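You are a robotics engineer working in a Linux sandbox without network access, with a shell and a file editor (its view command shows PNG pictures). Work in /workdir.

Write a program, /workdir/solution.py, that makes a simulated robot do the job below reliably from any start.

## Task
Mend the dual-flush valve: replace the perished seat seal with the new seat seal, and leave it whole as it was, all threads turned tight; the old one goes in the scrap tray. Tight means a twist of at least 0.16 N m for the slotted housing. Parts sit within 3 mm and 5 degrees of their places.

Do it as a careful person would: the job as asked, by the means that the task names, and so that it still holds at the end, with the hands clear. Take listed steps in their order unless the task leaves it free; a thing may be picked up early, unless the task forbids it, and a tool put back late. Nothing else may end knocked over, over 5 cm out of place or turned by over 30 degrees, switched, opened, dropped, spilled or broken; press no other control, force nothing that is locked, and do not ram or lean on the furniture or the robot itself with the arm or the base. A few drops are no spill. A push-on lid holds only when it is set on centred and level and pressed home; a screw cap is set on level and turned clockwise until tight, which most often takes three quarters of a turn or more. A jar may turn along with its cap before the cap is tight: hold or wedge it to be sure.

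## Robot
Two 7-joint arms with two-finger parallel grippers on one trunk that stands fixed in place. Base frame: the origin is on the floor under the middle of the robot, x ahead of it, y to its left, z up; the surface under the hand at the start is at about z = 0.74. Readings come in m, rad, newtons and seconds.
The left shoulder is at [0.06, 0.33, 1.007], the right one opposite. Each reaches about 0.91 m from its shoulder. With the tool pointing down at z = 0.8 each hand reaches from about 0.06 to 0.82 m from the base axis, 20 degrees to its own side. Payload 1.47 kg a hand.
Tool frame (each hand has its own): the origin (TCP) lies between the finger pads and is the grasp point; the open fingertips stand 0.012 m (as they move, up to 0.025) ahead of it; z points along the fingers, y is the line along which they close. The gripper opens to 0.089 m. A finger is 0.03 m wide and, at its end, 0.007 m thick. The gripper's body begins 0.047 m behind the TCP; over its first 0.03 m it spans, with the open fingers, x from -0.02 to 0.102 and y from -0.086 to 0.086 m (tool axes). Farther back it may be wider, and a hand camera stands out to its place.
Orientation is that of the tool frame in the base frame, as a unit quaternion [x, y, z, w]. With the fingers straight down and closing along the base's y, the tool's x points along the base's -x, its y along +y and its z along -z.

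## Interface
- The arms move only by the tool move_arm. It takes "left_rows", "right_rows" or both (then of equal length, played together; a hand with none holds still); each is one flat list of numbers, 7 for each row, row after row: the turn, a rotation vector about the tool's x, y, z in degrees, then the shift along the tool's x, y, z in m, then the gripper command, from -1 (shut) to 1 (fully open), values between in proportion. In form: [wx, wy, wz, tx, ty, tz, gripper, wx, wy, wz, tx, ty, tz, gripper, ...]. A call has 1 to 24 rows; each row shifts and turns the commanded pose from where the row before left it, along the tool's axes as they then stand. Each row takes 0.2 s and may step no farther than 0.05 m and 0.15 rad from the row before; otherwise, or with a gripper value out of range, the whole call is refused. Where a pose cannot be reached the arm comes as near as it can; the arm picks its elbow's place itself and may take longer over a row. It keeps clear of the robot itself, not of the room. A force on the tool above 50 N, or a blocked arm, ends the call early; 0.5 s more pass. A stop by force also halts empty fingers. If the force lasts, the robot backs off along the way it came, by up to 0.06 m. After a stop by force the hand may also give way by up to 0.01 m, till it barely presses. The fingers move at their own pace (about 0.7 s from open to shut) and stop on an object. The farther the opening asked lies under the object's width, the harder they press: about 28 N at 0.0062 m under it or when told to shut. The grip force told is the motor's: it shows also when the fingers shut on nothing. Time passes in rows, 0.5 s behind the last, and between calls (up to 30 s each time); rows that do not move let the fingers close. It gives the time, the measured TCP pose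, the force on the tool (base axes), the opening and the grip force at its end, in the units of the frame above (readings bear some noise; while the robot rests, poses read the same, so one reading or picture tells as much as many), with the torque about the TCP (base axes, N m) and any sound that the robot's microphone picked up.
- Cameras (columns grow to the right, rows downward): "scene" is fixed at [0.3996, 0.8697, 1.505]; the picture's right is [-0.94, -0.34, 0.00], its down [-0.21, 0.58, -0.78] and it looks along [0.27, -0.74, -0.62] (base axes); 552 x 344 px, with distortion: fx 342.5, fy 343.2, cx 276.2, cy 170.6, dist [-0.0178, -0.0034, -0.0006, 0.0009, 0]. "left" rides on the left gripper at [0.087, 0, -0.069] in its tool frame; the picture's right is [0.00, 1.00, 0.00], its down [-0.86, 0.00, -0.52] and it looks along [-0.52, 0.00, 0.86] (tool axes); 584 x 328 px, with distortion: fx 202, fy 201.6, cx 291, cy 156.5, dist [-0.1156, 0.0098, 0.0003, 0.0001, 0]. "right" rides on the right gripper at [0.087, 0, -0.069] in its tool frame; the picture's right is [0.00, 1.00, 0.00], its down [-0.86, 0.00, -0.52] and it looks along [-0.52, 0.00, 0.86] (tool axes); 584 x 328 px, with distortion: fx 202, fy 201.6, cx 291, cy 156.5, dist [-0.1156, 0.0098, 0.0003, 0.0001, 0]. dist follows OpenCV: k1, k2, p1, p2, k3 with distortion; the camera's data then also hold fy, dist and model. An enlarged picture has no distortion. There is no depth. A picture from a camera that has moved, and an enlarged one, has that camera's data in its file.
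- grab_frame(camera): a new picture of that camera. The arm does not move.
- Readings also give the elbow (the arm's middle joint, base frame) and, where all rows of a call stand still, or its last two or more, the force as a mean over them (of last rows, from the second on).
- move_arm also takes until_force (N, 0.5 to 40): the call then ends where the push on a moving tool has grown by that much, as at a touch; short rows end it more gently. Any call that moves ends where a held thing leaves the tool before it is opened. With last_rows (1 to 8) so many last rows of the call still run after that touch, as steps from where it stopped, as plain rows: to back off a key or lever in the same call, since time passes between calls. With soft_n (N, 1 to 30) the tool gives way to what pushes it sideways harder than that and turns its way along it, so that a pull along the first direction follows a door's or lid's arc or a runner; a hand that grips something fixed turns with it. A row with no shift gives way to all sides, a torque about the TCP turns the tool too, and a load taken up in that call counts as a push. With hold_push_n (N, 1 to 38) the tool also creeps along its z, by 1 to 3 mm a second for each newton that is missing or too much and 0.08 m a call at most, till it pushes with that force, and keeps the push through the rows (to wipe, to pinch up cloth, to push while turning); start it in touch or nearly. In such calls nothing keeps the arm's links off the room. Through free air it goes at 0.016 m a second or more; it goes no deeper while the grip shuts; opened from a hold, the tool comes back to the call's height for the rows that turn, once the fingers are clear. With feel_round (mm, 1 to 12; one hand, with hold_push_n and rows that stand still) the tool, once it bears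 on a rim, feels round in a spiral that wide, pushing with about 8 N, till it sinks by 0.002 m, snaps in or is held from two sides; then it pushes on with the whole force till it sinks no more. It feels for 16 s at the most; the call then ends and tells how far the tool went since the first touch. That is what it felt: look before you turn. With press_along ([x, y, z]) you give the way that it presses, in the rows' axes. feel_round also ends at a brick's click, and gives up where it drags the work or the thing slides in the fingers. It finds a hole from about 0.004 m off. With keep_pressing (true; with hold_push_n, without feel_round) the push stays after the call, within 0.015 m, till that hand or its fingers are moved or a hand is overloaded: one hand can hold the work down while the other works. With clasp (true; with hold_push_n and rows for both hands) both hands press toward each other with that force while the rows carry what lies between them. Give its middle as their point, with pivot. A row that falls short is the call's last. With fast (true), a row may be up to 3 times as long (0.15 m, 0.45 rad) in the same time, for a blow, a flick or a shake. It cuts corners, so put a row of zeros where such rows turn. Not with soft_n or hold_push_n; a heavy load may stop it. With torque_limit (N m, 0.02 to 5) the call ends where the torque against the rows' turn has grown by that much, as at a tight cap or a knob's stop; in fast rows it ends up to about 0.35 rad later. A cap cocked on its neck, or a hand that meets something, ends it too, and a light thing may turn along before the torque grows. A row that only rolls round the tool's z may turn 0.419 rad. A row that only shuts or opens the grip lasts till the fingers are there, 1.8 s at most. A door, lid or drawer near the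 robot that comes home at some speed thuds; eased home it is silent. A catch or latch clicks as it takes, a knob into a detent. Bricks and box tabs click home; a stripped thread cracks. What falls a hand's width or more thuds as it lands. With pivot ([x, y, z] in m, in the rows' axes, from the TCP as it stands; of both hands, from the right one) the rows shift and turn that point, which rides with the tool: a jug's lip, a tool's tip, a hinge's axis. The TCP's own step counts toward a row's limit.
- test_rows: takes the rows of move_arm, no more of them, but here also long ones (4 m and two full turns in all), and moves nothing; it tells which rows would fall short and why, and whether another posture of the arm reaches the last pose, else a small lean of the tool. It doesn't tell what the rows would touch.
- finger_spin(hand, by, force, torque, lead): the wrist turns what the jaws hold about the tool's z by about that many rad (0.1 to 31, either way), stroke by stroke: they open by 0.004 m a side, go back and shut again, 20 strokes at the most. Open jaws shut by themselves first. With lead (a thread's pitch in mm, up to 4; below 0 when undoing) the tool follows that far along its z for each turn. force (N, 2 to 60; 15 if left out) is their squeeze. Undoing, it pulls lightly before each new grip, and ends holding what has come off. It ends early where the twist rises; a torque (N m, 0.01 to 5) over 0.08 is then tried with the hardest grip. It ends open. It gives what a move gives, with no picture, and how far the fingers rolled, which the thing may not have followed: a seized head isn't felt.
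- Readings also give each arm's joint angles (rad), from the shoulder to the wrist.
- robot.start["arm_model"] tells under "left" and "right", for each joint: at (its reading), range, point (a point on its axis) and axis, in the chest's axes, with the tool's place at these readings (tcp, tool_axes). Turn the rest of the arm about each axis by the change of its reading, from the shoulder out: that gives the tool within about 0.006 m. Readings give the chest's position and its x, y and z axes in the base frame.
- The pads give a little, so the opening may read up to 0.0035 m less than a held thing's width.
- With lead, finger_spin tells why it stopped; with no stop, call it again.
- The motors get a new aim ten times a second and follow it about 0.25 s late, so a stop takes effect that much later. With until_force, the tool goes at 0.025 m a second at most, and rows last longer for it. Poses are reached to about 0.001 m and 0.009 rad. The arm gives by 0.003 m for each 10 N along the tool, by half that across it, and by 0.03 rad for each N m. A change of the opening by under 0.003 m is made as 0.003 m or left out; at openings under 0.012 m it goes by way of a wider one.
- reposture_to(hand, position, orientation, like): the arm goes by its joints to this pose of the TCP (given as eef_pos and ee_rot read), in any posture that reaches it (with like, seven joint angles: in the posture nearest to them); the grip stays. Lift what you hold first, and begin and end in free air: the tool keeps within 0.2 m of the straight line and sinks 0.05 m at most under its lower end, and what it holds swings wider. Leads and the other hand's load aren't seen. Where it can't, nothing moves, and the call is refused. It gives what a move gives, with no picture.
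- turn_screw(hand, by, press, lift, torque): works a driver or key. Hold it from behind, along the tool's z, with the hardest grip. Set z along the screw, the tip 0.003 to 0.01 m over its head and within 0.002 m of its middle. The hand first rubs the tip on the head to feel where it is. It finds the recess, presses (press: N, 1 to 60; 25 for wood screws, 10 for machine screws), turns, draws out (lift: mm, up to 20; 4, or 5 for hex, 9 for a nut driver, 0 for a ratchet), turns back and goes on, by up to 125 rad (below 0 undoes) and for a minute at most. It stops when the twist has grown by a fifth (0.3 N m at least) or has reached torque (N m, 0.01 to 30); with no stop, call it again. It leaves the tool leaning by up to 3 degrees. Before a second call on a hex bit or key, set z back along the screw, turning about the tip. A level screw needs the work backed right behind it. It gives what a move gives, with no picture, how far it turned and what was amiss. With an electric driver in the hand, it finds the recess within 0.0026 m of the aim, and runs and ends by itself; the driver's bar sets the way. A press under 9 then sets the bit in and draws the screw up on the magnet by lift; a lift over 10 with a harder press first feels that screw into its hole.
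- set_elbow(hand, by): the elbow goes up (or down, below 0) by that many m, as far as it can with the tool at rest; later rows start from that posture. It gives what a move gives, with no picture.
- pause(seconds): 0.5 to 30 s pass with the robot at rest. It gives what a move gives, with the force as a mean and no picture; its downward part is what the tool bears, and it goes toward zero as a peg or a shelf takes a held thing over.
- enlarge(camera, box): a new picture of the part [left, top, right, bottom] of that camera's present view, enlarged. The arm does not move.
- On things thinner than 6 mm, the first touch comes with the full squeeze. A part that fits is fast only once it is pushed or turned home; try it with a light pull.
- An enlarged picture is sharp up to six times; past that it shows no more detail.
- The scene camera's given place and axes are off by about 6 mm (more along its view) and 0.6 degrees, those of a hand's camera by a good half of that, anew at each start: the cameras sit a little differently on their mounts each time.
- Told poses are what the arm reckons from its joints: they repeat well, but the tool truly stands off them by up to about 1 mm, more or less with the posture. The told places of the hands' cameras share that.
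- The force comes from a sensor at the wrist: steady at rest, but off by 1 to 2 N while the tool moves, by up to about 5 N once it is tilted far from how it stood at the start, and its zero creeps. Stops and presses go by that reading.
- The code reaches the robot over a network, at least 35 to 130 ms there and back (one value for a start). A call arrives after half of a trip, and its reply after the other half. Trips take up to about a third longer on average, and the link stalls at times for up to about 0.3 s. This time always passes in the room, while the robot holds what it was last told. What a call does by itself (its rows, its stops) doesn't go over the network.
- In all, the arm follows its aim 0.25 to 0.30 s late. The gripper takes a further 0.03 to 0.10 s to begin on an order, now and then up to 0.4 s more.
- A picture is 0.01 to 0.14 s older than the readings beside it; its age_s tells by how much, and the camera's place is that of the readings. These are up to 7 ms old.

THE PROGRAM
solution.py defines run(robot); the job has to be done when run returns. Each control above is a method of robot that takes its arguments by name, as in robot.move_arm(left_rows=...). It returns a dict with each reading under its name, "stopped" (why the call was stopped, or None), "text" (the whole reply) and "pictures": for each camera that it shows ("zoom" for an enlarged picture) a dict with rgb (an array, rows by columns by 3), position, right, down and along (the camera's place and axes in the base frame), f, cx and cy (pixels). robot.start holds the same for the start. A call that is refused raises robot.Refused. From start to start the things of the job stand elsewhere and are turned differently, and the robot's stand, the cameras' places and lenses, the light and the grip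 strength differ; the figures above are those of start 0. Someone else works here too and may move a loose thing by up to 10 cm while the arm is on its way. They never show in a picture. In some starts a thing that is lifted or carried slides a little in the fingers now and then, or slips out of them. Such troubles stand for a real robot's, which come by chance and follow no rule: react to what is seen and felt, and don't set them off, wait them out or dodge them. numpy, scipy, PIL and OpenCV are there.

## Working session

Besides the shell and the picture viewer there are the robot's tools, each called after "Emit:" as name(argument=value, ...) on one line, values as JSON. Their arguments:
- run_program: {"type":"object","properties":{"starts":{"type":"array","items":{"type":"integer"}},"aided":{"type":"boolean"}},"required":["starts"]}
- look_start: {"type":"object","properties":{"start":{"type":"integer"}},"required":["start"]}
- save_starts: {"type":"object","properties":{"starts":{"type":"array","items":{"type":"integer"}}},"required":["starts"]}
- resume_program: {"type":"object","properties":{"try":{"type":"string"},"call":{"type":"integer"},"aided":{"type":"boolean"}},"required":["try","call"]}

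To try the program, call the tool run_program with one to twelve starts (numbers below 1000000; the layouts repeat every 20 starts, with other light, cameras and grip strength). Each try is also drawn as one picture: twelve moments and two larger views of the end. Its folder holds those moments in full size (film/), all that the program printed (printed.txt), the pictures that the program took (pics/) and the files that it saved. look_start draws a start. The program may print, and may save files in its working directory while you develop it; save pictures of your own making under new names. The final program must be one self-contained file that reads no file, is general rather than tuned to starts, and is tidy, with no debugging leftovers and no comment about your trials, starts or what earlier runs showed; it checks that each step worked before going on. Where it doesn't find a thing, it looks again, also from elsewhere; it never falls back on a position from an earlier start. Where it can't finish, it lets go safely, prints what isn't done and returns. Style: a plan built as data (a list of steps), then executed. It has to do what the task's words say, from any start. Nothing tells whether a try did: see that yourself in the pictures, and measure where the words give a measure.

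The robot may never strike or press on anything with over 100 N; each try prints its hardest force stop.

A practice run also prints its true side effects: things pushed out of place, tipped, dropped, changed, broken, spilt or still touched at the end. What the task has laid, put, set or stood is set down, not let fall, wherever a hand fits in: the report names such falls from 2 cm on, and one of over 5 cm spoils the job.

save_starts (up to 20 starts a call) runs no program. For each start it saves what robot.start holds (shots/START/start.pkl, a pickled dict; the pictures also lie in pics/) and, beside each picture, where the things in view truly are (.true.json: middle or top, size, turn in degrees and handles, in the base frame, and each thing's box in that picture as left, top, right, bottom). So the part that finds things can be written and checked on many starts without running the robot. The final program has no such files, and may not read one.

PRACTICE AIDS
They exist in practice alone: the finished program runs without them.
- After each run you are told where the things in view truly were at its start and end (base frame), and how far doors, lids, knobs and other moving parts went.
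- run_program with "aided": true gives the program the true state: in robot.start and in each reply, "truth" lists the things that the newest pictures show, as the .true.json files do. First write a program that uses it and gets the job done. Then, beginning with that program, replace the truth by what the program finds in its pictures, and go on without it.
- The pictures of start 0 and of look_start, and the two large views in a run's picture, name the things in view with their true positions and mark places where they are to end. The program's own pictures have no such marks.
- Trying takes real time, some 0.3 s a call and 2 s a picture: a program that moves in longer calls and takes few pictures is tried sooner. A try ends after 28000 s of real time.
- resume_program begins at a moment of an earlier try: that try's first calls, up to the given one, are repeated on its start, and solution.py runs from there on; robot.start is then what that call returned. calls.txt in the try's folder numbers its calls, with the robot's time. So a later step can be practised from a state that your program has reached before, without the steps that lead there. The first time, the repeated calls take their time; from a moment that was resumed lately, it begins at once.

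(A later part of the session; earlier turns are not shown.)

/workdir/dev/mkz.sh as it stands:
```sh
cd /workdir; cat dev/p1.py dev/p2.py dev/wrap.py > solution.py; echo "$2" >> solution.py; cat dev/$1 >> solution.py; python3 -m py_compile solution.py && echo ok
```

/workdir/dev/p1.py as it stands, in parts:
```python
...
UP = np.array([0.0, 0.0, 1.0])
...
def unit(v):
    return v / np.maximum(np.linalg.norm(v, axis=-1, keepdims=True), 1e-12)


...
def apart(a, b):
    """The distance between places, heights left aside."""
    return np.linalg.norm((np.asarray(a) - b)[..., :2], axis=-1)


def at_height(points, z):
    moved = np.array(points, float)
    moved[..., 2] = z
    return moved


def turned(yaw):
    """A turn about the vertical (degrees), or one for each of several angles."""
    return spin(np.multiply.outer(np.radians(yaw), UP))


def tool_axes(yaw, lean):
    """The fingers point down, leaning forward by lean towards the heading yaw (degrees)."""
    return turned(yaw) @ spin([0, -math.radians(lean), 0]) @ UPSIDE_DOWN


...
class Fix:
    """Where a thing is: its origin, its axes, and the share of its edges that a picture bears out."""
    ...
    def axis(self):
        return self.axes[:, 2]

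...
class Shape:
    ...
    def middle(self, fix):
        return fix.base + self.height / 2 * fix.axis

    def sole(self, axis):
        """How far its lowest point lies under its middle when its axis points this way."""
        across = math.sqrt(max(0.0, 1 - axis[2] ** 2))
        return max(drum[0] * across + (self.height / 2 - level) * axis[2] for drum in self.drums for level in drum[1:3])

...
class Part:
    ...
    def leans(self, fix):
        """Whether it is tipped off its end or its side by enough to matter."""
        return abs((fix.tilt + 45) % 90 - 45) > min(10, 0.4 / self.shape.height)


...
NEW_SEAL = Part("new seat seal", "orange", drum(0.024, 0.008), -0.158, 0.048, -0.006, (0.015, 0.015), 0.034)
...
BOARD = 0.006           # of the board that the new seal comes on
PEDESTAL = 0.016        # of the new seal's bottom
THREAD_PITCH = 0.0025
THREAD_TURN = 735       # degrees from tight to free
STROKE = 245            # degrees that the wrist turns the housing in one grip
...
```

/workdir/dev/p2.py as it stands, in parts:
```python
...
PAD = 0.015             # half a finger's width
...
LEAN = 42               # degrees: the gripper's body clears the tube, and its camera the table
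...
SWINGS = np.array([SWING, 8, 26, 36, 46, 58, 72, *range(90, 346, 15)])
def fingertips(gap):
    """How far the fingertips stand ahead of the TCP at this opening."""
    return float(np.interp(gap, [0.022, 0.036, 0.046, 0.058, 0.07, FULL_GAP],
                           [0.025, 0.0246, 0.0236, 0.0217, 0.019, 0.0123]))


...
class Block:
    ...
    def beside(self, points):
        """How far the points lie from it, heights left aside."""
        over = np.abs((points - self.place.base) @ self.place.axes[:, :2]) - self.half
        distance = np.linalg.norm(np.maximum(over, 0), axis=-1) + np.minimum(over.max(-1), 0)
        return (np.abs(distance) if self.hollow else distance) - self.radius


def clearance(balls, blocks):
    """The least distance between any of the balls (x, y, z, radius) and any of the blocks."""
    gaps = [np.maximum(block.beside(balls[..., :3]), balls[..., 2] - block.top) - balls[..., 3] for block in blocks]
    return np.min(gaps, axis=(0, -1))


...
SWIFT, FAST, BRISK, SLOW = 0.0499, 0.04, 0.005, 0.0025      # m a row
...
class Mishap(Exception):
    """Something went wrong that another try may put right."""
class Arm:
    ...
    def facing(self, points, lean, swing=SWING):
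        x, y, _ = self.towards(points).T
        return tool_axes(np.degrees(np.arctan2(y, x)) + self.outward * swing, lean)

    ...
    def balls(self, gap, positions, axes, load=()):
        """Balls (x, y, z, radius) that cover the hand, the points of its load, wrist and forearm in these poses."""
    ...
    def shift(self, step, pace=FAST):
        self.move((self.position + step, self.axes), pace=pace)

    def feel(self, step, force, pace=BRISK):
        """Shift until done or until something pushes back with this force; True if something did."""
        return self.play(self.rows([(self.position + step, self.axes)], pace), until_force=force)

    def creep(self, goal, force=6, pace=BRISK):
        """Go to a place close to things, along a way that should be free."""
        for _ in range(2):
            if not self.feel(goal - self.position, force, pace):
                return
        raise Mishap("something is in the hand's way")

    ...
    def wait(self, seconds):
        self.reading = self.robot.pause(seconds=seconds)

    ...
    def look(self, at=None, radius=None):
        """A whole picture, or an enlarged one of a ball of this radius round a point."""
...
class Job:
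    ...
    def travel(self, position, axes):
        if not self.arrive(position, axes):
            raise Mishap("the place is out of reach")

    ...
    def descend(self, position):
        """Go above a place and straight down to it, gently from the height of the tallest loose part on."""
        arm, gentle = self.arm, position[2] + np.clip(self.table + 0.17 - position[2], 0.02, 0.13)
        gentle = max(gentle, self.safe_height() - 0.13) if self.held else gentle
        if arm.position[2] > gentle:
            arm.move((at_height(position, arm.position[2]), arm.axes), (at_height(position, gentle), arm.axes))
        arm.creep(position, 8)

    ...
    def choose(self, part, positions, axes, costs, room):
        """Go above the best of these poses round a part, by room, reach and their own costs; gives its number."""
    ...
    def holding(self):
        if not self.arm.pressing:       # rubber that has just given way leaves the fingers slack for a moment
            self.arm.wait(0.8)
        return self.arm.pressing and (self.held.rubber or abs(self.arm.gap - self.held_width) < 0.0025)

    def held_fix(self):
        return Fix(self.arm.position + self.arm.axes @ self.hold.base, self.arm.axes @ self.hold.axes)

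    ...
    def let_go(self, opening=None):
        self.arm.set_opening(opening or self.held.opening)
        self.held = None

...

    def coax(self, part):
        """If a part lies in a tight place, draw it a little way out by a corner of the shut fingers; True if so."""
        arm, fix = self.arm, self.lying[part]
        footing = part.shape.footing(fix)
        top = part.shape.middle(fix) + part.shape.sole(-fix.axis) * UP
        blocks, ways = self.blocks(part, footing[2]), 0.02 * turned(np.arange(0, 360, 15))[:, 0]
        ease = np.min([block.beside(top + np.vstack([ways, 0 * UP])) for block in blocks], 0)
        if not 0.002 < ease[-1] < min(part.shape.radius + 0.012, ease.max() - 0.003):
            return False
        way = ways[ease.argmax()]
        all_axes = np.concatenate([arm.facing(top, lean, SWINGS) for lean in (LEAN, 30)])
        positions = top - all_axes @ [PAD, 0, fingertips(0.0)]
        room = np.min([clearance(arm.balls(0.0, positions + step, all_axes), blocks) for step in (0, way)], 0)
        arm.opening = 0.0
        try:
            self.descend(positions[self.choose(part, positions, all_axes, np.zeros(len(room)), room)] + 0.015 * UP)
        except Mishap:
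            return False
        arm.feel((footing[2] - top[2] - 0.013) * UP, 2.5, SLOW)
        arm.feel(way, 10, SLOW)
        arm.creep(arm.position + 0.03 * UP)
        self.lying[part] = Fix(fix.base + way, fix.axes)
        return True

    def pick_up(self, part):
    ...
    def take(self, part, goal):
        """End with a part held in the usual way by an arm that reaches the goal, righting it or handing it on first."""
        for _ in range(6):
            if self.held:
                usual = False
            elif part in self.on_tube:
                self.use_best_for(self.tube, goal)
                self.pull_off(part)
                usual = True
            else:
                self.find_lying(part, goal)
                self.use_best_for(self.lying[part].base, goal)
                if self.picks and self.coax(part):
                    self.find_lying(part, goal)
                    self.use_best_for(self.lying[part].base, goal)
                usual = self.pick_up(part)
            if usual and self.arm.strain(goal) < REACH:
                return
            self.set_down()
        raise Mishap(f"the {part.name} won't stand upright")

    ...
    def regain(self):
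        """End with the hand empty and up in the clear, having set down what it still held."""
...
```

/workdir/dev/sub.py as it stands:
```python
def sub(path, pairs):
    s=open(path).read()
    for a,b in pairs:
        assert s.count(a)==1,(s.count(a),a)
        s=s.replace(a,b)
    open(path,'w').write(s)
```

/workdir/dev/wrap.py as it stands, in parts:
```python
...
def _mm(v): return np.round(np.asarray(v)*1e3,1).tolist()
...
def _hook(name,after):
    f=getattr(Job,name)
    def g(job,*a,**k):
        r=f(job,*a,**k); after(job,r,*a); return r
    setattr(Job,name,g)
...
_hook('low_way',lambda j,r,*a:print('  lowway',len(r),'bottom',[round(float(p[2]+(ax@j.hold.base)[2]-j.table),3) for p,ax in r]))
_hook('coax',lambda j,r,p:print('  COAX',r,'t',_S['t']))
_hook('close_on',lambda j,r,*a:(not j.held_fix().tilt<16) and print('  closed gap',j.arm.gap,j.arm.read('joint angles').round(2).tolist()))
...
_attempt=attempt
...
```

View /workdir/m.png

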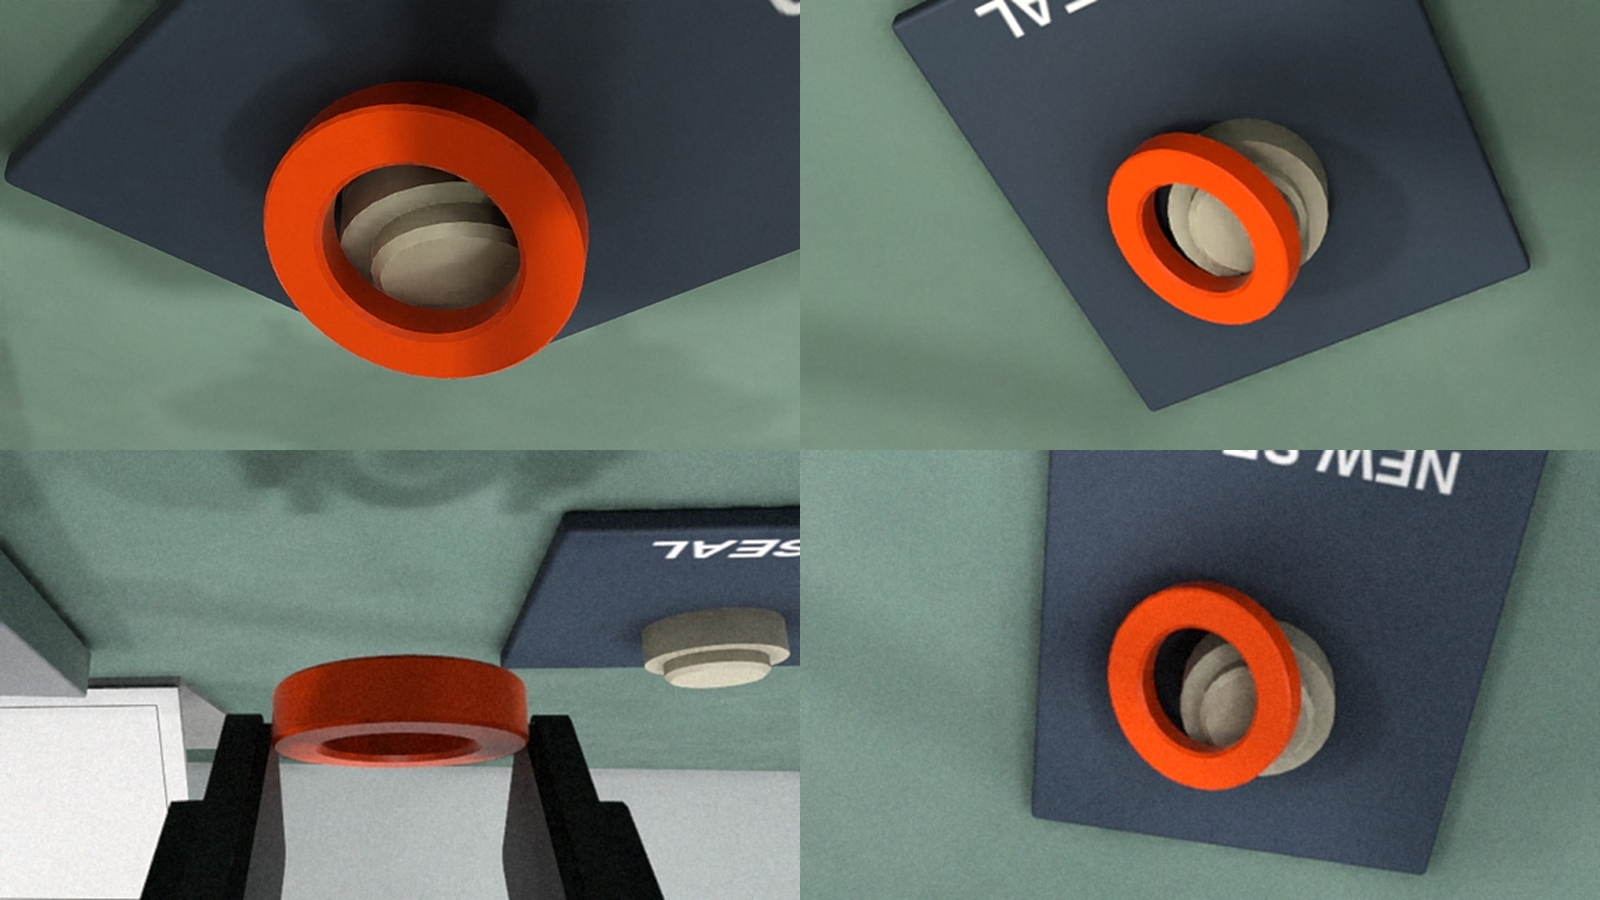

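```bash
cd /workdir; cp dev/p1.py dev/p1_v11.py; cp dev/p2.py dev/p2_v11.py; python3 - <<'E'
import sys; sys.path.insert(0,'dev')
from sub import sub
sub('dev/p1.py',[("""PEDESTAL = 0.016        # of the new seal's bottom
""","""PEDESTAL = 0.016        # of the new seal's bottom
STUD = 0.021            # of the pedestal's top, within the new seal
""")])
sub('dev/p2.py',[("""    def coax(self, part):
        \"\"\"If a part lies in a tight place, draw it a little way out by a corner of the shut fingers; True if so.\"\"\"
        arm, fix = self.arm, self.lying[part]
        footing = part.shape.footing(fix)
        top = part.shape.middle(fix) + part.shape.sole(-fix.axis) * UP
        blocks, ways = self.blocks(part, footing[2]), 0.02 * turned(np.arange(0, 360, 15))[:, 0]
        ease = np.min([block.beside(top + np.vstack([ways, 0 * UP])) for block in blocks], 0)
        if not 0.002 < ease[-1] < min(part.shape.radius + 0.012, ease.max() - 0.003):
            return False
        way = ways[ease.argmax()]
        all_axes = np.concatenate([arm.facing(top, lean, SWINGS) for lean in (LEAN, 30)])
        positions = top - all_axes @ [PAD, 0, fingertips(0.0)]
        room = np.min([clearance(arm.balls(0.0, positions + step, all_axes), blocks) for step in (0, way)], 0)
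        arm.opening = 0.0
        try:
            self.descend(positions[self.choose(part, positions, all_axes, np.zeros(len(room)), room)] + 0.015 * UP)
        except Mishap:
            return False
        arm.feel((footing[2] - top[2] - 0.013) * UP, 2.5, SLOW)
        arm.feel(way, 10, SLOW)
        arm.creep(arm.position + 0.03 * UP)
        self.lying[part] = Fix(fix.base + way, fix.axes)
        return True
""","""    def drag(self, part, start, depth, way, all_axes):
        \"\"\"Lower a corner of the shut fingers to a place, or deeper until it touches, and draw it along; True if done.\"\"\"
        arm, fix, blocks = self.arm, self.lying[part], self.blocks(part, start[2] - depth)
        positions = start - all_axes @ [PAD, 0, fingertips(0.0)]
        room = np.min([clearance(arm.balls(0.0, positions + step, all_axes), blocks) for step in (0, way)], 0)
        arm.opening = 0.0
        try:
            self.descend(positions[self.choose(part, positions, all_axes, np.zeros(len(room)), room)] + 0.015 * UP)
        except Mishap:
            return False
        arm.feel(-(0.015 + depth) * UP, 2.5, SLOW)
        arm.feel(way, 10, SLOW)
        arm.creep(arm.position + 0.03 * UP)
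        self.lying[part] = Fix(fix.base + way, fix.axes)
        return True

    def coax(self, part):
        \"\"\"If a part lies in a tight place, draw it a little way out by its top; True if so.\"\"\"
        fix, ways = self.lying[part], 0.02 * turned(np.arange(0, 360, 15))[:, 0]
        floor, top = part.shape.footing(fix)[2], part.shape.middle(fix) + part.shape.sole(-fix.axis) * UP
        ease = np.min([block.beside(top + np.vstack([ways, 0 * UP])) for block in self.blocks(part, floor)], 0)
        if not 0.002 < ease[-1] < min(part.shape.radius + 0.012, ease.max() - 0.003):
            return False
        all_axes = np.concatenate([self.arm.facing(top, lean, SWINGS) for lean in (LEAN, 30)])
        return self.drag(part, top, top[2] - floor - 0.002, ways[ease.argmax()], all_axes)

    def unhook(self, part):
        \"\"\"If a rubber ring hangs aslant on the pedestal, push it off by its raised edge; True if so.\"\"\"
        fix = self.lying[part]
        if not (part.rubber and part.leans(fix) and apart(fix.base, self.board.base) < 0.04):
            return False
        downhill = unit(fix.axis * fix.axis[2] * [1, 1, 0])
        start = at_height(fix.base - (part.shape.radius + 0.012) * downhill, self.table + STUD + 0.003)
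        across = math.degrees(math.atan2(downhill[1], downhill[0])) + np.array([-90, 90])
        all_axes = np.concatenate([tool_axes(across, lean) for lean in (30, 15)])
        return self.drag(part, start, 0.0, 0.055 * downhill, all_axes)
"""),
("if self.picks and self.coax(part):","if self.unhook(part) or self.picks and self.coax(part):")])
sub('dev/wrap.py',[("_hook('coax',","_hook('unhook',lambda j,r,p:r and print('  UNHOOK t',_S['t']))\n_hook('coax',")])
E
cat > dev/z4.py <<'E'

# ---- drop the new seal on its pedestal, over and over
_RNG=np.random.default_rng()
def _tr(job):
    job.robot.enlarge(camera=job.arm.side,box=[0,0,584,328]) if False else job.arm.look()
    t=_T.get(NEW_SEAL.name); return t
def _get(job):
    job.take(NEW_SEAL,job.tube)
    if not job.holding(): raise Mishap('lost')
def _loop(job):
    ped=np.array([*_T[NEW_SEAL.name]['centre'][:2],job.table])
    for n in range(_N):
        n0=len(_CALLS); t0=_S['t']; tries=[]
        def get(job): tries.append(1); _get(job)
        ok=_attempt(job,'get',get)
        print('RESULT',n,ok,'tries',len(tries),'dt',round(_S['t']-t0))
        if not ok: return
        arm=job.arm
        try:
            a=_RNG.uniform(0,2*np.pi); off=_RNG.uniform(0.007,0.022)*np.array([np.cos(a),np.sin(a),0])
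            axes=arm.facing(ped,LEAN); pos=ped+off+_RNG.uniform(0.032,0.05)*UP-axes@job.hold.base
            if apart(arm.position,pos)>0.02 or True: job.travel(pos,axes)
            job.descend(pos); job.lying[NEW_SEAL]=Fix(at_height(job.held_fix().base,job.table)); job.let_go(); arm.wait(1.0)
            arm.shift(0.06*UP); arm.look(); t=_T[NEW_SEAL.name]
            b=_T.get('new seal board')
            print('DROPPED off',_mm(np.array(t['centre'])-ped),'tilt',t['tilt'],'board',b and (b.get('centre') or b.get('top'),b['yaw']))
        except Mishap as m:
            print('harness',m); job.regain()
PLAN=[PLAN[0],('loop',_loop),PLAN[-1]]
E
sh dev/mkz.sh z4.py "_N=10"
```

```text
ok
```

Emit:
run_program(starts=[202,205,201,206,207,208], aided=true)

```text
start 202: the program ran to its end; ended at 1028 s after 750 calls; force stops 0; side effects: none; picture: runs/066_start202/film.png
truly, at the start (base frame, m): new seat seal middle [0.599, 0.245, 0.76], turned -64.0 degrees; stop collar middle [0.61, -0.04, 0.934], turned -90.0 degrees; slotted housing middle [0.61, -0.04, 0.865], turned -90.0 degrees; top cap middle [0.61, -0.04, 0.974], turned -90.0 degrees; perished seat seal middle [0.61, -0.04, 0.825], turned -90.0 degrees; scrap top [0.649, -0.351, 0.744], turned -115.0 degrees
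truly, at the end (base frame, m): new seat seal middle [0.598, 0.238, 0.76], turned 168.0 degrees; stop collar middle [0.61, -0.04, 0.934], turned -97.0 degrees; slotted housing middle [0.61, -0.04, 0.865], turned -90.0 degrees; top cap middle [0.61, -0.04, 0.974], turned -90.0 degrees; perished seat seal middle [0.61, -0.04, 0.825], turned -90.0 degrees; scrap top [0.649, -0.351, 0.744], turned -115.0 degrees
Trouble while trying to get: the fingers missed the new seat seal
Trouble while trying to get: stopped in row 1 (left hand): the held thing left the tool; the commanded pose is now the measured one
Trouble while trying to get: stopped in row 10 (left hand): the held thing left the tool; the commanded pose is now the measured one
Trouble while trying to get: something is in the hand's way
Trouble while trying to get: the fingers missed the new seat seal
Trouble while trying to get: stopped in row 8 (right hand): the arm was blocked (forearm on something outside); the commanded pose is now the measured one
Trouble while trying to get: stopped in row 6 (right hand): the held thing left the tool; the commanded pose is now the measured one
The valve is mended.

start 205: the program ran to its end; ended at 1122 s after 871 calls; force stops 0; side effects: none; picture: runs/066_start205/film.png
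truly, at the start (base frame, m): new seat seal middle [0.623, 0.428, 0.76], turned -80.0 degrees; stop collar middle [0.61, 0.16, 0.934], turned -90.0 degrees; slotted housing middle [0.61, 0.16, 0.865], turned -90.0 degrees; top cap middle [0.61, 0.16, 0.974], turned -90.0 degrees; scrap top [0.593, -0.108, 0.744], turned -75.0 degrees
truly, at the end (base frame, m): new seat seal middle [0.641, 0.419, 0.759], turned 172.0 degrees; lift disc middle [0.61, 0.16, 0.837], turned -90.0 degrees; stop collar middle [0.61, 0.16, 0.934], turned -90.0 degrees; slotted housing middle [0.61, 0.16, 0.865], turned -90.0 degrees; top cap middle [0.61, 0.16, 0.974], turned -90.0 degrees; perished seat seal middle [0.61, 0.16, 0.825], turned -90.0 degrees; scrap top [0.593, -0.108, 0.744], turned -75.0 degrees
Trouble while trying to get: stopped in row 1 (left hand): the held thing left the tool; the commanded pose is now the measured one
Trouble while trying to get: something is in the hand's way
Trouble while trying to get: the new seat seal isn't where it seemed to be
Trouble while trying to get: the fingers have caught more than the new seat seal
Trouble while trying to get: the new seat seal isn't where it seemed to be
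Trouble while trying to get: the new seat seal isn't where it seemed to be
Trouble while trying to get: stopped in row 1 (left hand): the held thing left the tool; the commanded pose is now the measured one
The valve is mended.

start 201: the program ran to its end; ended at 903 s after 717 calls; force stops 0; side effects: none; picture: runs/066_start201/film.png
truly, at the start (base frame, m): new seat seal middle [0.684, 0.12, 0.76], turned -103.0 degrees; stop collar middle [0.66, -0.19, 0.934], turned -90.0 degrees; slotted housing middle [0.66, -0.19, 0.865], turned -90.0 degrees; top cap middle [0.66, -0.19, 0.974], turned -90.0 degrees; scrap top [0.666, -0.514, 0.744], turned -127.0 degrees
truly, at the end (base frame, m): new seat seal middle [0.668, 0.115, 0.755], turned 31.0 degrees; stop collar middle [0.66, -0.19, 0.934], turned -90.0 degrees; slotted housing middle [0.66, -0.19, 0.865], turned -90.0 degrees; top cap middle [0.66, -0.19, 0.974], turned -90.0 degrees; perished seat seal middle [0.66, -0.19, 0.825], turned -90.0 degrees; scrap top [0.666, -0.514, 0.744], turned -127.0 degrees
Trouble while getting clear: a pose was out of reach
Trouble while getting clear: a pose was out of reach
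Trouble while getting clear: a pose was out of reach
Trouble while getting clear: a pose was out of reach
Trouble while getting clear: a pose was out of reach
Trouble while trying to get: a pose was out of reach
Trouble while trying to get: the hand can't get at the place of the new seat seal
The valve is mended.

start 206: the program ran to its end; ended at 748 s after 573 calls; force stops 0; side effects: none; picture: runs/066_start206/film.png
truly, at the start (base frame, m): new seat seal middle [0.654, -0.029, 0.76], turned -91.0 degrees; stop collar middle [0.61, -0.34, 0.934], turned -90.0 degrees; slotted housing middle [0.61, -0.34, 0.865], turned -90.0 degrees; top cap middle [0.61, -0.34, 0.974], turned -90.0 degrees; perished seat seal middle [0.61, -0.34, 0.825], turned -90.0 degrees; scrap top [0.592, -0.584, 0.744], turned -75.0 degrees
truly, at the end (base frame, m): new seat seal middle [0.653, -0.021, 0.76], turned 118.0 degrees; stop collar middle [0.609, -0.341, 0.934], turned -90.0 degrees; slotted housing middle [0.609, -0.341, 0.865], turned -89.0 degrees; top cap middle [0.609, -0.341, 0.974], turned -89.0 degrees; perished seat seal middle [0.609, -0.341, 0.825], turned -89.0 degrees; scrap top [0.592, -0.584, 0.744], turned -75.0 degrees
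Trouble while trying to get: the fingers missed the new seat seal
Trouble while trying to get: the fingers missed the new seat seal
Trouble while trying to get: something is in the hand's way
Trouble while trying to get: stopped in row 1 (right hand): the held thing left the tool; the commanded pose is now the measured one
Trouble while trying to get: the new seat seal has left the fingers
Trouble while trying to get: something is in the hand's way
Trouble while trying to get: something is in the hand's way
The valve is mended.

start 207: the program ran to its end; ended at 766 s after 539 calls; force stops 0; side effects: none; picture: runs/066_start207/film.png
truly, at the start (base frame, m): new seat seal middle [0.642, 0.372, 0.76], turned -82.0 degrees; stop collar middle [0.61, 0.06, 0.934], turned -90.0 degrees; slotted housing middle [0.61, 0.06, 0.865], turned -90.0 degrees; top cap middle [0.61, 0.06, 0.974], turned -90.0 degrees; scrap top [0.657, -0.233, 0.744], turned -59.0 degrees
truly, at the end (base frame, m): new seat seal middle [0.626, 0.385, 0.76], turned -49.0 degrees; lift disc middle [0.61, 0.06, 0.837], turned -90.0 degrees; stop collar middle [0.61, 0.06, 0.934], turned -90.0 degrees; slotted housing middle [0.61, 0.06, 0.865], turned -90.0 degrees; top cap middle [0.61, 0.06, 0.974], turned -90.0 degrees; perished seat seal middle [0.61, 0.06, 0.825], turned -90.0 degrees; scrap top [0.657, -0.233, 0.744], turned -59.0 degrees
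Trouble while trying to get: something is in the hand's way
Trouble while trying to get: something is in the hand's way
Trouble while trying to get: the new seat seal isn't where it seemed to be
The valve is mended.

start 208: the program ran to its end; ended at 742 s after 584 calls; force stops 0; side effects: none; picture: runs/066_start208/film.png
truly, at the start (base frame, m): new seat seal middle [0.659, 0.198, 0.76], turned -94.0 degrees; stop collar middle [0.66, -0.09, 0.934], turned -90.0 degrees; slotted housing middle [0.66, -0.09, 0.865], turned -90.0 degrees; top cap middle [0.66, -0.09, 0.974], turned -90.0 degrees; scrap top [0.647, -0.344, 0.744], turned -64.0 degrees
truly, at the end (base frame, m): new seat seal middle [0.667, 0.187, 0.76], turned 78.0 degrees; lift disc middle [0.66, -0.09, 0.837], turned -90.0 degrees; stop collar middle [0.66, -0.09, 0.934], turned -90.0 degrees; slotted housing middle [0.66, -0.09, 0.865], turned -90.0 degrees; top cap middle [0.66, -0.09, 0.974], turned -90.0 degrees; perished seat seal middle [0.66, -0.09, 0.825], turned -90.0 degrees; scrap top [0.647, -0.344, 0.744], turned -64.0 degrees
Trouble while trying to get: the fingers missed the new seat seal
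Trouble while trying to get: the fingers missed the new seat seal
Trouble while trying to get: something is in the hand's way
Trouble while trying to get: stopped in row 10 (left hand): the held thing left the tool; the commanded pose is now the measured one
Trouble while trying to get: the fingers missed the new seat seal
The valve is mended.
```

```bash
cd /workdir; for s in 202 205 201 206 207 208; do echo "== $s"; grep -E "^(RESULT|DROPPED|Trouble|harness|  UNHOOK|  COAX True)" runs/066_start$s/dev.txt | sed -e 's/Trouble while trying to get/T/; s/; the commanded pose.*//; s/board None//' | cut -c1-110; done
```

```text
== 202
RESULT 0 True tries 1 dt 28
DROPPED off [-15.0, 3.0, 19.7] tilt 26 board ([0.59, 0.24, 0.75], -64.0)
T: stopped in row 1 (right hand): the held thing left the tool
RESULT 1 True tries 2 dt 147
DROPPED off [-20.0, 1.0, 19.7] tilt 25 board ([0.589, 0.246, 0.75], -64.0)
T: the new seat seal has left the fingers
RESULT 2 True tries 2 dt 94
DROPPED off [14.0, -5.0, 18.7] tilt 24 board ([0.588, 0.249, 0.75], -64.0)
T: the fingers missed the new seat seal
  COAX True t 374.9
T: stopped in row 1 (left hand): the held thing left the tool
T: stopped in row 10 (left hand): the held thing left the tool
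RESULT 3 True tries 4 dt 147
DROPPED off [-18.0, 12.0, 18.7] tilt 24 board ([0.588, 0.241, 0.75], -65.0)
RESULT 4 True tries 1 dt 62
DROPPED off [10.0, -16.0, 18.7] tilt 24 board ([0.589, 0.241, 0.75], -65.0)
  UNHOOK t 578.1
T: something is in the hand's way
  UNHOOK t 640.4
T: the fingers missed the new seat seal
T: stopped in row 8 (right hand): the arm was blocked (forearm on something outside)
  UNHOOK t 724.9
RESULT 5 True tries 4 dt 199
DROPPED off [-4.0, 17.0, 19.7] tilt 25 board ([0.588, 0.243, 0.75], -65.0)
RESULT 6 True tries 1 dt 62
DROPPED off [-16.0, -7.0, 19.7] tilt 25 board ([0.588, 0.242, 0.75], -65.0)
T: stopped in row 6 (right hand): the held thing left the tool
RESULT 7 True tries 2 dt 54
DROPPED off [-4.0, -10.0, 19.7] tilt 26 board ([0.588, 0.244, 0.75], -65.0)
  UNHOOK t 919.5
RESULT 8 True tries 1 dt 60
DROPPED off [-18.0, 8.0, 18.7] tilt 24 board ([0.591, 0.244, 0.75], -67.0)
RESULT 9 True tries 1 dt 61
DROPPED off [-1.0, -7.0, 19.7] tilt 24 board ([0.592, 0.249, 0.75], -66.0)
== 205
T: the new seat seal has left the fingers
  UNHOOK t 68.5
RESULT 0 True tries 2 dt 99
DROPPED off [11.0, 2.0, 17.9] tilt 24 board ([0.614, 0.444, 0.75], -77.0)
  UNHOOK t 145.8
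T: the fingers missed the new seat seal
  COAX True t 188.7
T: something is in the hand's way
RESULT 1 True tries 3 dt 104
DROPPED off [-10.0, -3.0, 17.9] tilt 23 board ([0.621, 0.441, 0.75], -78.0)
  UNHOOK t 263.3
T: stopped in row 1 (left hand): the held thing left the tool
  UNHOOK t 323.4
RESULT 2 True tries 2 dt 112
DROPPED off [-9.0, -8.0, 17.9] tilt 23 board ([0.62, 0.436, 0.75], -80.0)
  UNHOOK t 382.8
T: the new seat seal isn't where it seemed to be
RESULT 3 True tries 2 dt 60
DROPPED off [6.0, -6.0, 18.9] tilt 24 board ([0.614, 0.438, 0.75], -81.0)
  UNHOOK t 453.0
T: something is in the hand's way
T: stopped in row 1 (left hand): the held thing left the tool
T: something is in the hand's way
T: stopped in row 1 (left hand): the held thing left the tool
T: something is in the hand's way
RESULT 4 True tries 6 dt 276
DROPPED off [-6.0, -1.0, 17.9] tilt 22 board ([0.63, 0.441, 0.75], -81.0)
  UNHOOK t 732.7
T: the new seat seal isn't where it seemed to be
T: the fingers have caught more than the new seat seal
T: the new seat seal isn't where it seemed to be
RESULT 5 True tries 4 dt 109
DROPPED off [11.0, 14.0, 20.9] tilt 15 board ([0.63, 0.442, 0.75], -82.0)
T: the new seat seal isn't where it seemed to be
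RESULT 6 True tries 2 dt 115
DROPPED off [-3.0, -11.0, 16.9] tilt 20 board ([0.632, 0.441, 0.75], -82.0)
  UNHOOK t 976.1
RESULT 7 True tries 1 dt 54
DROPPED off [8.0, 18.0, 18.9] tilt 26 board ([0.632, 0.441, 0.75], -82.0)
T: stopped in row 1 (left hand): the held thing left the tool
RESULT 8 True tries 2 dt 52
DROPPED off [0.0, -8.0, 16.9] tilt 22 board ([0.633, 0.441, 0.75], -82.0)
  UNHOOK t 1090.3
RESULT 9 True tries 1 dt 45
DROPPED off [18.0, -9.0, 17.9] tilt 23 board ([0.633, 0.441, 0.75], -82.0)
== 201
RESULT 0 True tries 1 dt 19
DROPPED off [3.0, -9.0, 19.6] tilt 25 board ([0.674, 0.122, 0.75], -103.0)
  UNHOOK t 128.6
RESULT 1 True tries 1 dt 95
DROPPED off [-21.0, 13.0, 18.6] tilt 22 board ([0.678, 0.122, 0.75], -102.0)
RESULT 2 True tries 1 dt 47
DROPPED off [-2.0, 9.0, 19.6] tilt 25 board ([0.678, 0.122, 0.75], -102.0)
  UNHOOK t 236.9
RESULT 3 True tries 1 dt 61
harness stopped in row 1 (right hand): the held thing left the tool
T: the hand can't get at the place of the new seat seal
T: stopped in row 1 (left hand): the held thing left the tool
T: the hand can't get at the place of the new seat seal
T: the new seat seal has left the fingers
T: something is in the hand's way
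T: something is in the hand's way
RESULT 4 True tries 7 dt 188
DROPPED off [12.0, -15.0, 18.6] tilt 22 board ([0.683, 0.135, 0.75], -102.0)
T: the hand can't get at the place of the new seat seal
  UNHOOK t 520.8
RESULT 5 True tries 2 dt 64
DROPPED off [-4.0, 23.0, 19.6] tilt 24 board ([0.684, 0.135, 0.75], -101.0)
T: the hand can't get at the place of the new seat seal
RESULT 6 True tries 2 dt 78
DROPPED off [10.0, -12.0, 18.6] tilt 23 board ([0.686, 0.137, 0.75], -102.0)
T: the hand can't get at the place of the new seat seal
  UNHOOK t 674.1
RESULT 7 True tries 2 dt 69
DROPPED off [3.0, 14.0, 19.6] tilt 26 board ([0.688, 0.137, 0.75], -101.0)
T: stopped in row 1 (right hand): the held thing left the tool
  UNHOOK t 783.6
T: a pose was out of reach
Trouble while getting clear: a pose was out of reach
Trouble while getting clear: a pose was out of reach
Trouble while getting clear: a pose was out of reach
Trouble while getting clear: a pose was out of reach
Trouble while getting clear: a pose was out of reach
Trouble while getting clear: a pose was out of reach
Trouble while getting clear: a pose was out of reach
Trouble while getting clear: a pose was out of reach
T: a pose was out of reach
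T: the hand can't get at the place of the new seat seal
RESULT 8 True tries 5 dt 143
DROPPED off [-19.0, -7.0, 9.6] tilt 0 board ([0.691, 0.14, 0.75], -98.0)
RESULT 9 True tries 1 dt 17
DROPPED off [-16.0, -5.0, 14.6] tilt 13 board ([0.691, 0.141, 0.75], -99.0)
== 206
RESULT 0 True tries 1 dt 19
DROPPED off [15.0, -3.0, 20.0] tilt 25 board ([0.644, -0.029, 0.75], -91.0)
  UNHOOK t 87.1
RESULT 1 True tries 1 dt 61
DROPPED off [-23.0, -5.0, 19.0] tilt 24 board ([0.643, -0.031, 0.75], -91.0)
T: the fingers missed the new seat seal
RESULT 2 True tries 2 dt 69
DROPPED off [-12.0, 6.0, 20.0] tilt 26 board ([0.643, -0.031, 0.75], -91.0)
RESULT 3 True tries 1 dt 59
DROPPED off [-12.0, 10.0, 20.0] tilt 25 board ([0.644, -0.031, 0.75], -91.0)
  UNHOOK t 289.2
RESULT 4 True tries 1 dt 40
DROPPED off [-9.0, -17.0, 20.0] tilt 25 board ([0.643, -0.03, 0.75], -91.0)
  UNHOOK t 342.1
RESULT 5 True tries 1 dt 47
DROPPED off [-18.0, -2.0, 20.0] tilt 26 board ([0.64, -0.034, 0.75], -91.0)
RESULT 6 True tries 1 dt 48
DROPPED off [3.0, 6.0, 20.0] tilt 26 board ([0.641, -0.032, 0.75], -91.0)
  UNHOOK t 449.5
RESULT 7 True tries 1 dt 46
DROPPED off [1.0, 11.0, 20.0] tilt 26 board ([0.645, -0.028, 0.75], -92.0)
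  UNHOOK t 497.4
T: the fingers missed the new seat seal
T: something is in the hand's way
RESULT 8 True tries 3 dt 86
DROPPED off [2.0, -9.0, 19.0] tilt 24 board ([0.653, -0.019, 0.75], -90.0)
  UNHOOK t 592.8
T: stopped in row 1 (right hand): the held thing left the tool
T: the new seat seal has left the fingers
T: something is in the hand's way
T: something is in the hand's way
  COAX True t 716.1
RESULT 9 True tries 5 dt 165
DROPPED off [-1.0, 8.0, 20.0] tilt 25 board ([0.655, -0.033, 0.75], -91.0)
== 207
RESULT 0 True tries 1 dt 18
DROPPED off [2.0, 12.0, 19.8] tilt 26 board ([0.632, 0.37, 0.75], -82.0)
  UNHOOK t 71.0
RESULT 1 True tries 1 dt 47
DROPPED off [-6.0, -15.0, 19.8] tilt 26 board ([0.632, 0.37, 0.75], -82.0)
  UNHOOK t 139.5
RESULT 2 True tries 1 dt 53
DROPPED off [-9.0, 16.0, 18.8] tilt 24 board ([0.632, 0.37, 0.75], -82.0)
  UNHOOK t 188.4
T: something is in the hand's way
T: something is in the hand's way
RESULT 3 True tries 3 dt 86
DROPPED off [-1.0, 13.0, 19.8] tilt 25 board ([0.631, 0.369, 0.75], -82.0)
  UNHOOK t 282.7
RESULT 4 True tries 1 dt 45
DROPPED off [-2.0, 16.0, 19.8] tilt 26 board ([0.631, 0.373, 0.75], -81.0)
  UNHOOK t 335.0
RESULT 5 True tries 1 dt 51
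DROPPED off [-14.0, 9.0, 19.8] tilt 25 board ([0.631, 0.374, 0.75], -81.0)
  UNHOOK t 404.9
RESULT 6 True tries 1 dt 83
DROPPED off [10.0, 4.0, 13.8] tilt 18 board ([0.604, 0.371, 0.75], -77.0)
  UNHOOK t 493.1
RESULT 7 True tries 1 dt 85
DROPPED off [-5.0, 8.0, 18.8] tilt 23 board ([0.604, 0.37, 0.75], -77.0)
  UNHOOK t 586.6
RESULT 8 True tries 1 dt 84
DROPPED off [-12.0, 2.0, 19.8] tilt 26 board ([0.609, 0.373, 0.75], -77.0)
T: the new seat seal isn't where it seemed to be
  UNHOOK t 694.8
RESULT 9 True tries 2 dt 101
DROPPED off [-16.0, 13.0, 19.8] tilt 26 board ([0.612, 0.373, 0.75], -78.0)
== 208
RESULT 0 True tries 1 dt 24
DROPPED off [0.0, 11.0, 18.9] tilt 26 board ([0.649, 0.199, 0.75], -94.0)
  UNHOOK t 78.4
T: the fingers missed the new seat seal
RESULT 1 True tries 2 dt 69
DROPPED off [13.0, -3.0, 18.9] tilt 26 board ([0.649, 0.199, 0.75], -94.0)
  UNHOOK t 153.1
RESULT 2 True tries 1 dt 77
DROPPED off [-16.0, -12.0, 17.9] tilt 24 board ([0.649, 0.2, 0.75], -94.0)
RESULT 3 True tries 1 dt 65
DROPPED off [7.0, -12.0, 18.9] tilt 26 board ([0.649, 0.2, 0.75], -94.0)
  UNHOOK t 317.6
T: the fingers missed the new seat seal
RESULT 4 True tries 2 dt 77
DROPPED off [-5.0, 8.0, 17.9] tilt 24 board ([0.654, 0.191, 0.75], -94.0)
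  UNHOOK t 393.8
T: something is in the hand's way
RESULT 5 True tries 2 dt 72
DROPPED off [16.0, -1.0, 18.9] tilt 25 board ([0.653, 0.19, 0.75], -94.0)
RESULT 6 True tries 1 dt 53
DROPPED off [16.0, -1.0, 18.9] tilt 26 board ([0.653, 0.191, 0.75], -94.0)
T: stopped in row 10 (left hand): the held thing left the tool
RESULT 7 True tries 2 dt 61
DROPPED off [-10.0, 16.0, 17.9] tilt 23 board ([0.653, 0.191, 0.75], -94.0)
  UNHOOK t 607.9
T: the fingers missed the new seat seal
RESULT 8 True tries 2 dt 78
DROPPED off [-8.0, -14.0, 18.9] tilt 25 board ([0.649, 0.194, 0.75], -95.0)
RESULT 9 True tries 1 dt 60
DROPPED off [8.0, -11.0, 18.9] tilt 26 board ([0.649, 0.195, 0.75], -95.0)
```

```bash
cd /workdir; grep -vE "lowway|mouth|slide|! t=" runs/066_start208/dev.txt | sed -e 's/Trouble while trying to get/T/; s/; the commanded pose.*//; s/new seat  //' | cut -c1-130 | sed -n 8,130p
```

```text
  tube err [0.5, 1.9, 1.1] right
# loop t=18.5 call=21
  spot t=21.1 q=1.00 tilt=0.0 err=[-0.7, 2.8, 1.1] T=0 yaw=-94.0
  exam t=21.1 q=0.94 tilt=0.0 err=[-1.0, 2.0, 0.7] T=0 yaw=-94.0
  choose left pick at [-0.01  0.29] d 0.61 lean 42 swing 16 room 152.4 of 212.2 cost 0.0 spent 1
  near t=36.4 q=1.00 tilt=0.0 err=[0.4, 0.3, 0.5] T=0 yaw=-94.0
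  hand t=42.9 q=0.74 tilt=1.7 err=[-0.5, 0.2, 1.3] T=0 yaw=-94.0
RESULT 0 True tries 1 dt 24
DROPPED off [0.0, 11.0, 18.9] tilt 26 board ([0.649, 0.199, 0.75], -94.0)
  spot t=59.1 q=0.98 tilt=0.0 err=[-2.0, -0.8, 1.1] T=26 yaw=-108.0
  exam t=59.1 q=0.95 tilt=25.1 err=[0.4, -0.4, -1.5] T=26 yaw=-108.0 ax=92
  choose left pick at [0.   0.26] d 0.62 lean 30 swing 17 room 122.8 of 126.0 cost 0.0 spent 1
  UNHOOK t 78.4
  spot t=81.2 q=1.00 tilt=0.0 err=[-4.6, -0.1, 6.1] T=16 yaw=-112.0
  exam t=81.2 q=0.93 tilt=15.4 err=[0.8, -0.8, -2.5] T=16 yaw=-112.0
  choose left pick at [-0.    0.32] d 0.61 lean 42 swing 26 room 1.4 of 1.4 cost 0.009 spent 2
  near t=89.9 q=0.98 tilt=15.7 err=[0.2, 0.1, 0.1] T=16 yaw=-112.0
T: the fingers missed the new seat seal
  spot t=109.8 q=1.00 tilt=0.0 err=[-5.9, 0.7, 11.1] T=0 yaw=-110.0
  exam t=109.8 q=0.78 tilt=0.0 err=[-4.2, 1.0, 9.5] T=0 yaw=-110.0
  COAX False t 109.8
  choose left pick at [-0.01  0.33] d 0.6 lean 42 swing 46 room 126.2 of 226.8 cost 0.0 spent 3
  near t=118.7 q=0.88 tilt=0.0 err=[2.3, 0.3, -0.8] T=0 yaw=-110.0
  hand t=124.7 q=0.81 tilt=1.3 err=[0.5, -0.3, -0.5] T=0 yaw=-110.0
RESULT 1 True tries 2 dt 69
DROPPED off [13.0, -3.0, 18.9] tilt 26 board ([0.649, 0.199, 0.75], -94.0)
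  spot t=134.0 q=1.00 tilt=90.0 err=[-11.5, 2.0, 16.1] T=26 yaw=-139.0 ax=160
  exam t=134.0 q=1.00 tilt=25.0 err=[0.1, -0.2, -1.7] T=26 yaw=-139.0 ax=-16
  choose left pick at [-0.02  0.29] d 0.59 lean 30 swing 86 room 55.4 of 197.5 cost 0.0 spent 1
  UNHOOK t 153.1
  spot t=157.4 q=0.95 tilt=0.0 err=[3.0, -1.3, -7.9] T=18 yaw=-128.0
  exam t=157.4 q=0.96 tilt=17.7 err=[-1.8, -0.5, -0.3] T=18 yaw=-128.0 ax=-2
  choose left pick at [0.04 0.28] d 0.65 lean 32 swing 10 room 1.4 of 1.6 cost 0.054 spent 2
  near t=166.0 q=0.78 tilt=17.3 err=[-0.4, -0.0, 0.2] T=18 yaw=-128.0 ax=-4
  closed gap 0.0359 [0.2, 0.66, -0.06, 1.9, -0.79, 0.04, -2.24]
  choose left lay at [-0.19  0.  ] d 0.58 lean 45 swing 16 room 66.9 of 221.1 cost 0.018 spent 1
  spot t=193.7 q=1.00 tilt=0.0 err=[1.9, 2.0, 1.1] T=0 yaw=-153.0
  exam t=193.7 q=0.85 tilt=0.0 err=[1.6, 0.9, 1.1] T=0 yaw=-153.0
  choose right pick at [-0.18 -0.  ] d 0.48 lean 42 swing 16 room 68.6 of 77.0 cost 0.0 spent 1
  near t=202.3 q=0.98 tilt=0.0 err=[1.4, 1.9, 0.4] T=0 yaw=-153.0
  hand t=208.2 q=0.76 tilt=1.3 err=[0.6, 0.9, 0.9] T=0 yaw=-154.0
RESULT 2 True tries 1 dt 77
DROPPED off [-16.0, -12.0, 17.9] tilt 24 board ([0.649, 0.2, 0.75], -94.0)
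  spot t=218.8 q=0.80 tilt=90.0 err=[-18.9, -0.9, 22.1] T=24 yaw=-142.0 ax=40
  exam t=218.8 q=0.90 tilt=26.0 err=[1.8, 1.8, 0.2] T=24 yaw=-142.0 ax=-136
  choose left pick at [-0.02  0.27] d 0.6 lean 42 swing 73 room 5.1 of 8.6 cost 0.053 spent 3
  near t=239.3 q=0.86 tilt=24.7 err=[-0.5, 0.2, -0.1] T=24 yaw=-142.0 ax=-140
  closed gap 0.0369 [2.82, -1.13, -2.0, 1.68, -1.71, 1.61, -0.84]
  choose left lay at [-0.17 -0.  ] d 0.6 lean 19 swing 16 room 56.5 of 209.7 cost 0.018 spent 1
  spot t=266.4 q=1.00 tilt=0.0 err=[0.1, 1.4, 1.1] T=0 yaw=134.0
  exam t=266.4 q=0.85 tilt=0.0 err=[1.1, 0.7, 1.1] T=0 yaw=134.0
  choose right pick at [-0.18 -0.  ] d 0.48 lean 42 swing 16 room 69.0 of 77.5 cost 0.0 spent 1
  near t=274.9 q=0.98 tilt=0.0 err=[1.0, 0.7, 0.1] T=0 yaw=134.0
  hand t=280.8 q=0.83 tilt=1.4 err=[0.1, 1.7, 0.9] T=0 yaw=135.0
RESULT 3 True tries 1 dt 65
DROPPED off [7.0, -12.0, 18.9] tilt 26 board ([0.649, 0.2, 0.75], -94.0)
  spot t=298.6 q=0.94 tilt=90.0 err=[-15.9, 1.4, 21.1] T=26 yaw=155.0 ax=160
  exam t=298.6 q=0.94 tilt=24.7 err=[-0.5, 0.1, -1.5] T=26 yaw=155.0 ax=-62
  choose left pick at [-0.01  0.31] d 0.6 lean 15 swing 38 room 114.9 of 154.8 cost 0.0 spent 1
  UNHOOK t 317.6
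  spot t=320.8 q=1.00 tilt=0.0 err=[-3.9, -1.1, 6.1] T=14 yaw=153.0
  exam t=320.8 q=0.92 tilt=12.4 err=[0.9, -0.6, -2.7] T=14 yaw=153.0
  choose left pick at [0.02 0.24] d 0.64 lean 42 swing 26 room 1.2 of 1.2 cost 0.006 spent 2
  near t=329.5 q=0.96 tilt=14.0 err=[-0.3, -0.4, 0.7] T=14 yaw=153.0
T: the fingers missed the new seat seal
  spot t=350.0 q=1.00 tilt=0.0 err=[-3.7, 0.0, 6.1] T=14 yaw=153.0
  exam t=350.0 q=0.93 tilt=12.8 err=[0.3, -0.8, -2.3] T=14 yaw=153.0
  COAX False t 350.0
  choose left pick at [0.02 0.24] d 0.64 lean 42 swing 8 room 1.6 of 1.6 cost 0.009 spent 3
  near t=359.6 q=0.96 tilt=14.0 err=[0.3, 0.1, 0.3] T=14 yaw=153.0
  hand t=365.5 NONE true=([0.682, 0.156, 0.804], 11) seen=True
RESULT 4 True tries 2 dt 77
DROPPED off [-5.0, 8.0, 17.9] tilt 24 board ([0.654, 0.191, 0.75], -94.0)
  spot t=375.2 q=0.98 tilt=0.0 err=[-0.9, 1.1, 2.1] T=24 yaw=169.0
  exam t=375.2 q=0.85 tilt=20.8 err=[0.1, -0.6, -0.6] T=24 yaw=169.0 ax=129
  choose left pick at [0.02 0.26] d 0.64 lean 30 swing 53 room 96.1 of 175.0 cost 0.0 spent 1
  UNHOOK t 393.8
  spot t=397.2 q=0.96 tilt=0.0 err=[-4.9, -0.4, 6.1] T=14 yaw=154.0
  exam t=397.2 q=0.83 tilt=13.4 err=[1.1, -1.0, -0.9] T=14 yaw=154.0
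  choose left pick at [-0.02  0.31] d 0.6 lean 42 swing 58 room 6.6 of 18.1 cost 0.007 spent 2
  near t=406.5 q=0.96 tilt=14.0 err=[-0.1, 0.2, 0.6] T=14 yaw=154.0
T: something is in the hand's way
  spot t=422.8 q=1.00 tilt=0.0 err=[-3.9, -0.0, 6.1] T=14 yaw=154.0
  exam t=422.8 q=0.85 tilt=14.0 err=[0.9, -0.4, -2.5] T=14 yaw=154.0
  COAX False t 422.8
  choose left pick at [-0.02  0.31] d 0.59 lean 42 swing -45 room 1.4 of 1.4 cost 0.0 spent 3
  near t=437.7 q=1.00 tilt=13.3 err=[-0.0, 0.1, 0.7] T=14 yaw=154.0
  hand t=443.8 q=0.93 tilt=10.2 err=[-0.1, 0.6, 0.7] T=14 yaw=155.0
RESULT 5 True tries 2 dt 72
DROPPED off [16.0, -1.0, 18.9] tilt 25 board ([0.653, 0.19, 0.75], -94.0)
  spot t=455.1 q=0.97 tilt=90.0 err=[-14.1, 0.7, 21.1] T=25 yaw=-151.0 ax=0
  exam t=455.1 q=0.96 tilt=24.3 err=[0.6, -0.2, -1.6] T=25 yaw=-151.0 ax=35
  choose left pick at [0.01 0.28] d 0.63 lean 22 swing 47 room 13.6 of 15.8 cost 0.051 spent 1
  near t=463.7 q=0.79 tilt=25.6 err=[0.4, 0.3, 0.2] T=25 yaw=-151.0 ax=34
  closed gap 0.0476 [-0.13, 0.71, 0.48, 1.74, -0.98, 0.72, -1.57]
  choose left lay at [-0.19  0.01] d 0.58 lean 45 swing 16 room 68.7 of 223.1 cost 0.018 spent 1
  spot t=490.2 q=1.00 tilt=0.0 err=[0.2, 1.3, 1.1] T=0 yaw=145.0
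  exam t=490.2 q=0.85 tilt=0.0 err=[-0.1, 0.6, 0.7] T=0 yaw=145.0
  choose right pick at [-0.18 -0.  ] d 0.48 lean 42 swing 16 room 70.0 of 78.6 cost 0.0 spent 1
  near t=499.0 q=1.00 tilt=0.0 err=[1.0, 0.6, 0.5] T=0 yaw=145.0
  hand t=504.8 q=0.93 tilt=1.8 err=[-0.0, 1.5, 1.1] T=0 yaw=145.0
RESULT 6 True tries 1 dt 53
DROPPED off [16.0, -1.0, 18.9] tilt 26 board ([0.653, 0.191, 0.75], -94.0)
  spot t=521.8 q=1.00 tilt=90.0 err=[-11.2, 1.4, 16.1] T=26 yaw=150.0 ax=0
  exam t=521.8 q=0.99 tilt=24.7 err=[2.5, -0.4, -3.5] T=26 yaw=150.0 ax=33
  choose left pick at [0.02 0.28] d 0.63 lean 22 swing 46 room 4.9 of 5.4 cost 0.051 spent 1
  near t=531.4 q=0.80 tilt=26.3 err=[0.7, 0.6, 0.3] T=26 yaw=150.0 ax=32
  closed gap 0.0473 [0.3, 0.63, -0.03, 1.79, -0.55, 0.53, -1.83]
T: stopped in row 10 (left hand): the held thing left the tool
  LOSS new seat seal t 543.9 hand at [-0.181 -0.001  0.066] now (array([-0.154,  0.055,  0.003]), 0) True
  spot t=559.0 q=1.00 tilt=0.0 err=[-11.2, -2.8, 17.1] T=0 yaw=106.0
  exam t=559.0 q=0.88 tilt=0.0 err=[-0.2, 0.8, 0.7] T=0 yaw=106.0
  choose right pick at [-0.16  0.05] d 0.53 lean 42 swing 16 room 43.1 of 51.9 cost 0.0 spent 2
  near t=567.8 q=1.00 tilt=0.0 err=[0.9, 1.0, 0.5] T=0 yaw=106.0
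  hand t=573.7 q=1.00 tilt=1.3 err=[1.1, 1.2, 1.0] T=0 yaw=106.0
RESULT 7 True tries 2 dt 61
DROPPED off [-10.0, 16.0, 17.9] tilt 23 board ([0.653, 0.191, 0.75], -94.0)
  spot t=589.3 q=0.94 tilt=0.0 err=[-1.8, -0.5, 2.1] T=23 yaw=111.0
  exam t=589.3 q=0.85 tilt=18.8 err=[0.2, -0.2, -1.2] T=23 yaw=111.0 ax=131
  choose left pick at [0.01 0.27] d 0.63 lean 30 swing 54 room 104.2 of 183.2 cost 0.0 spent 1
  UNHOOK t 607.9
  spot t=611.4 q=1.00 tilt=0.0 err=[-3.5, 0.7, 6.1] T=14 yaw=112.0
  exam t=611.4 q=0.83 tilt=10.6 err=[-1.9, -0.4, 3.0] T=14 yaw=112.0
```

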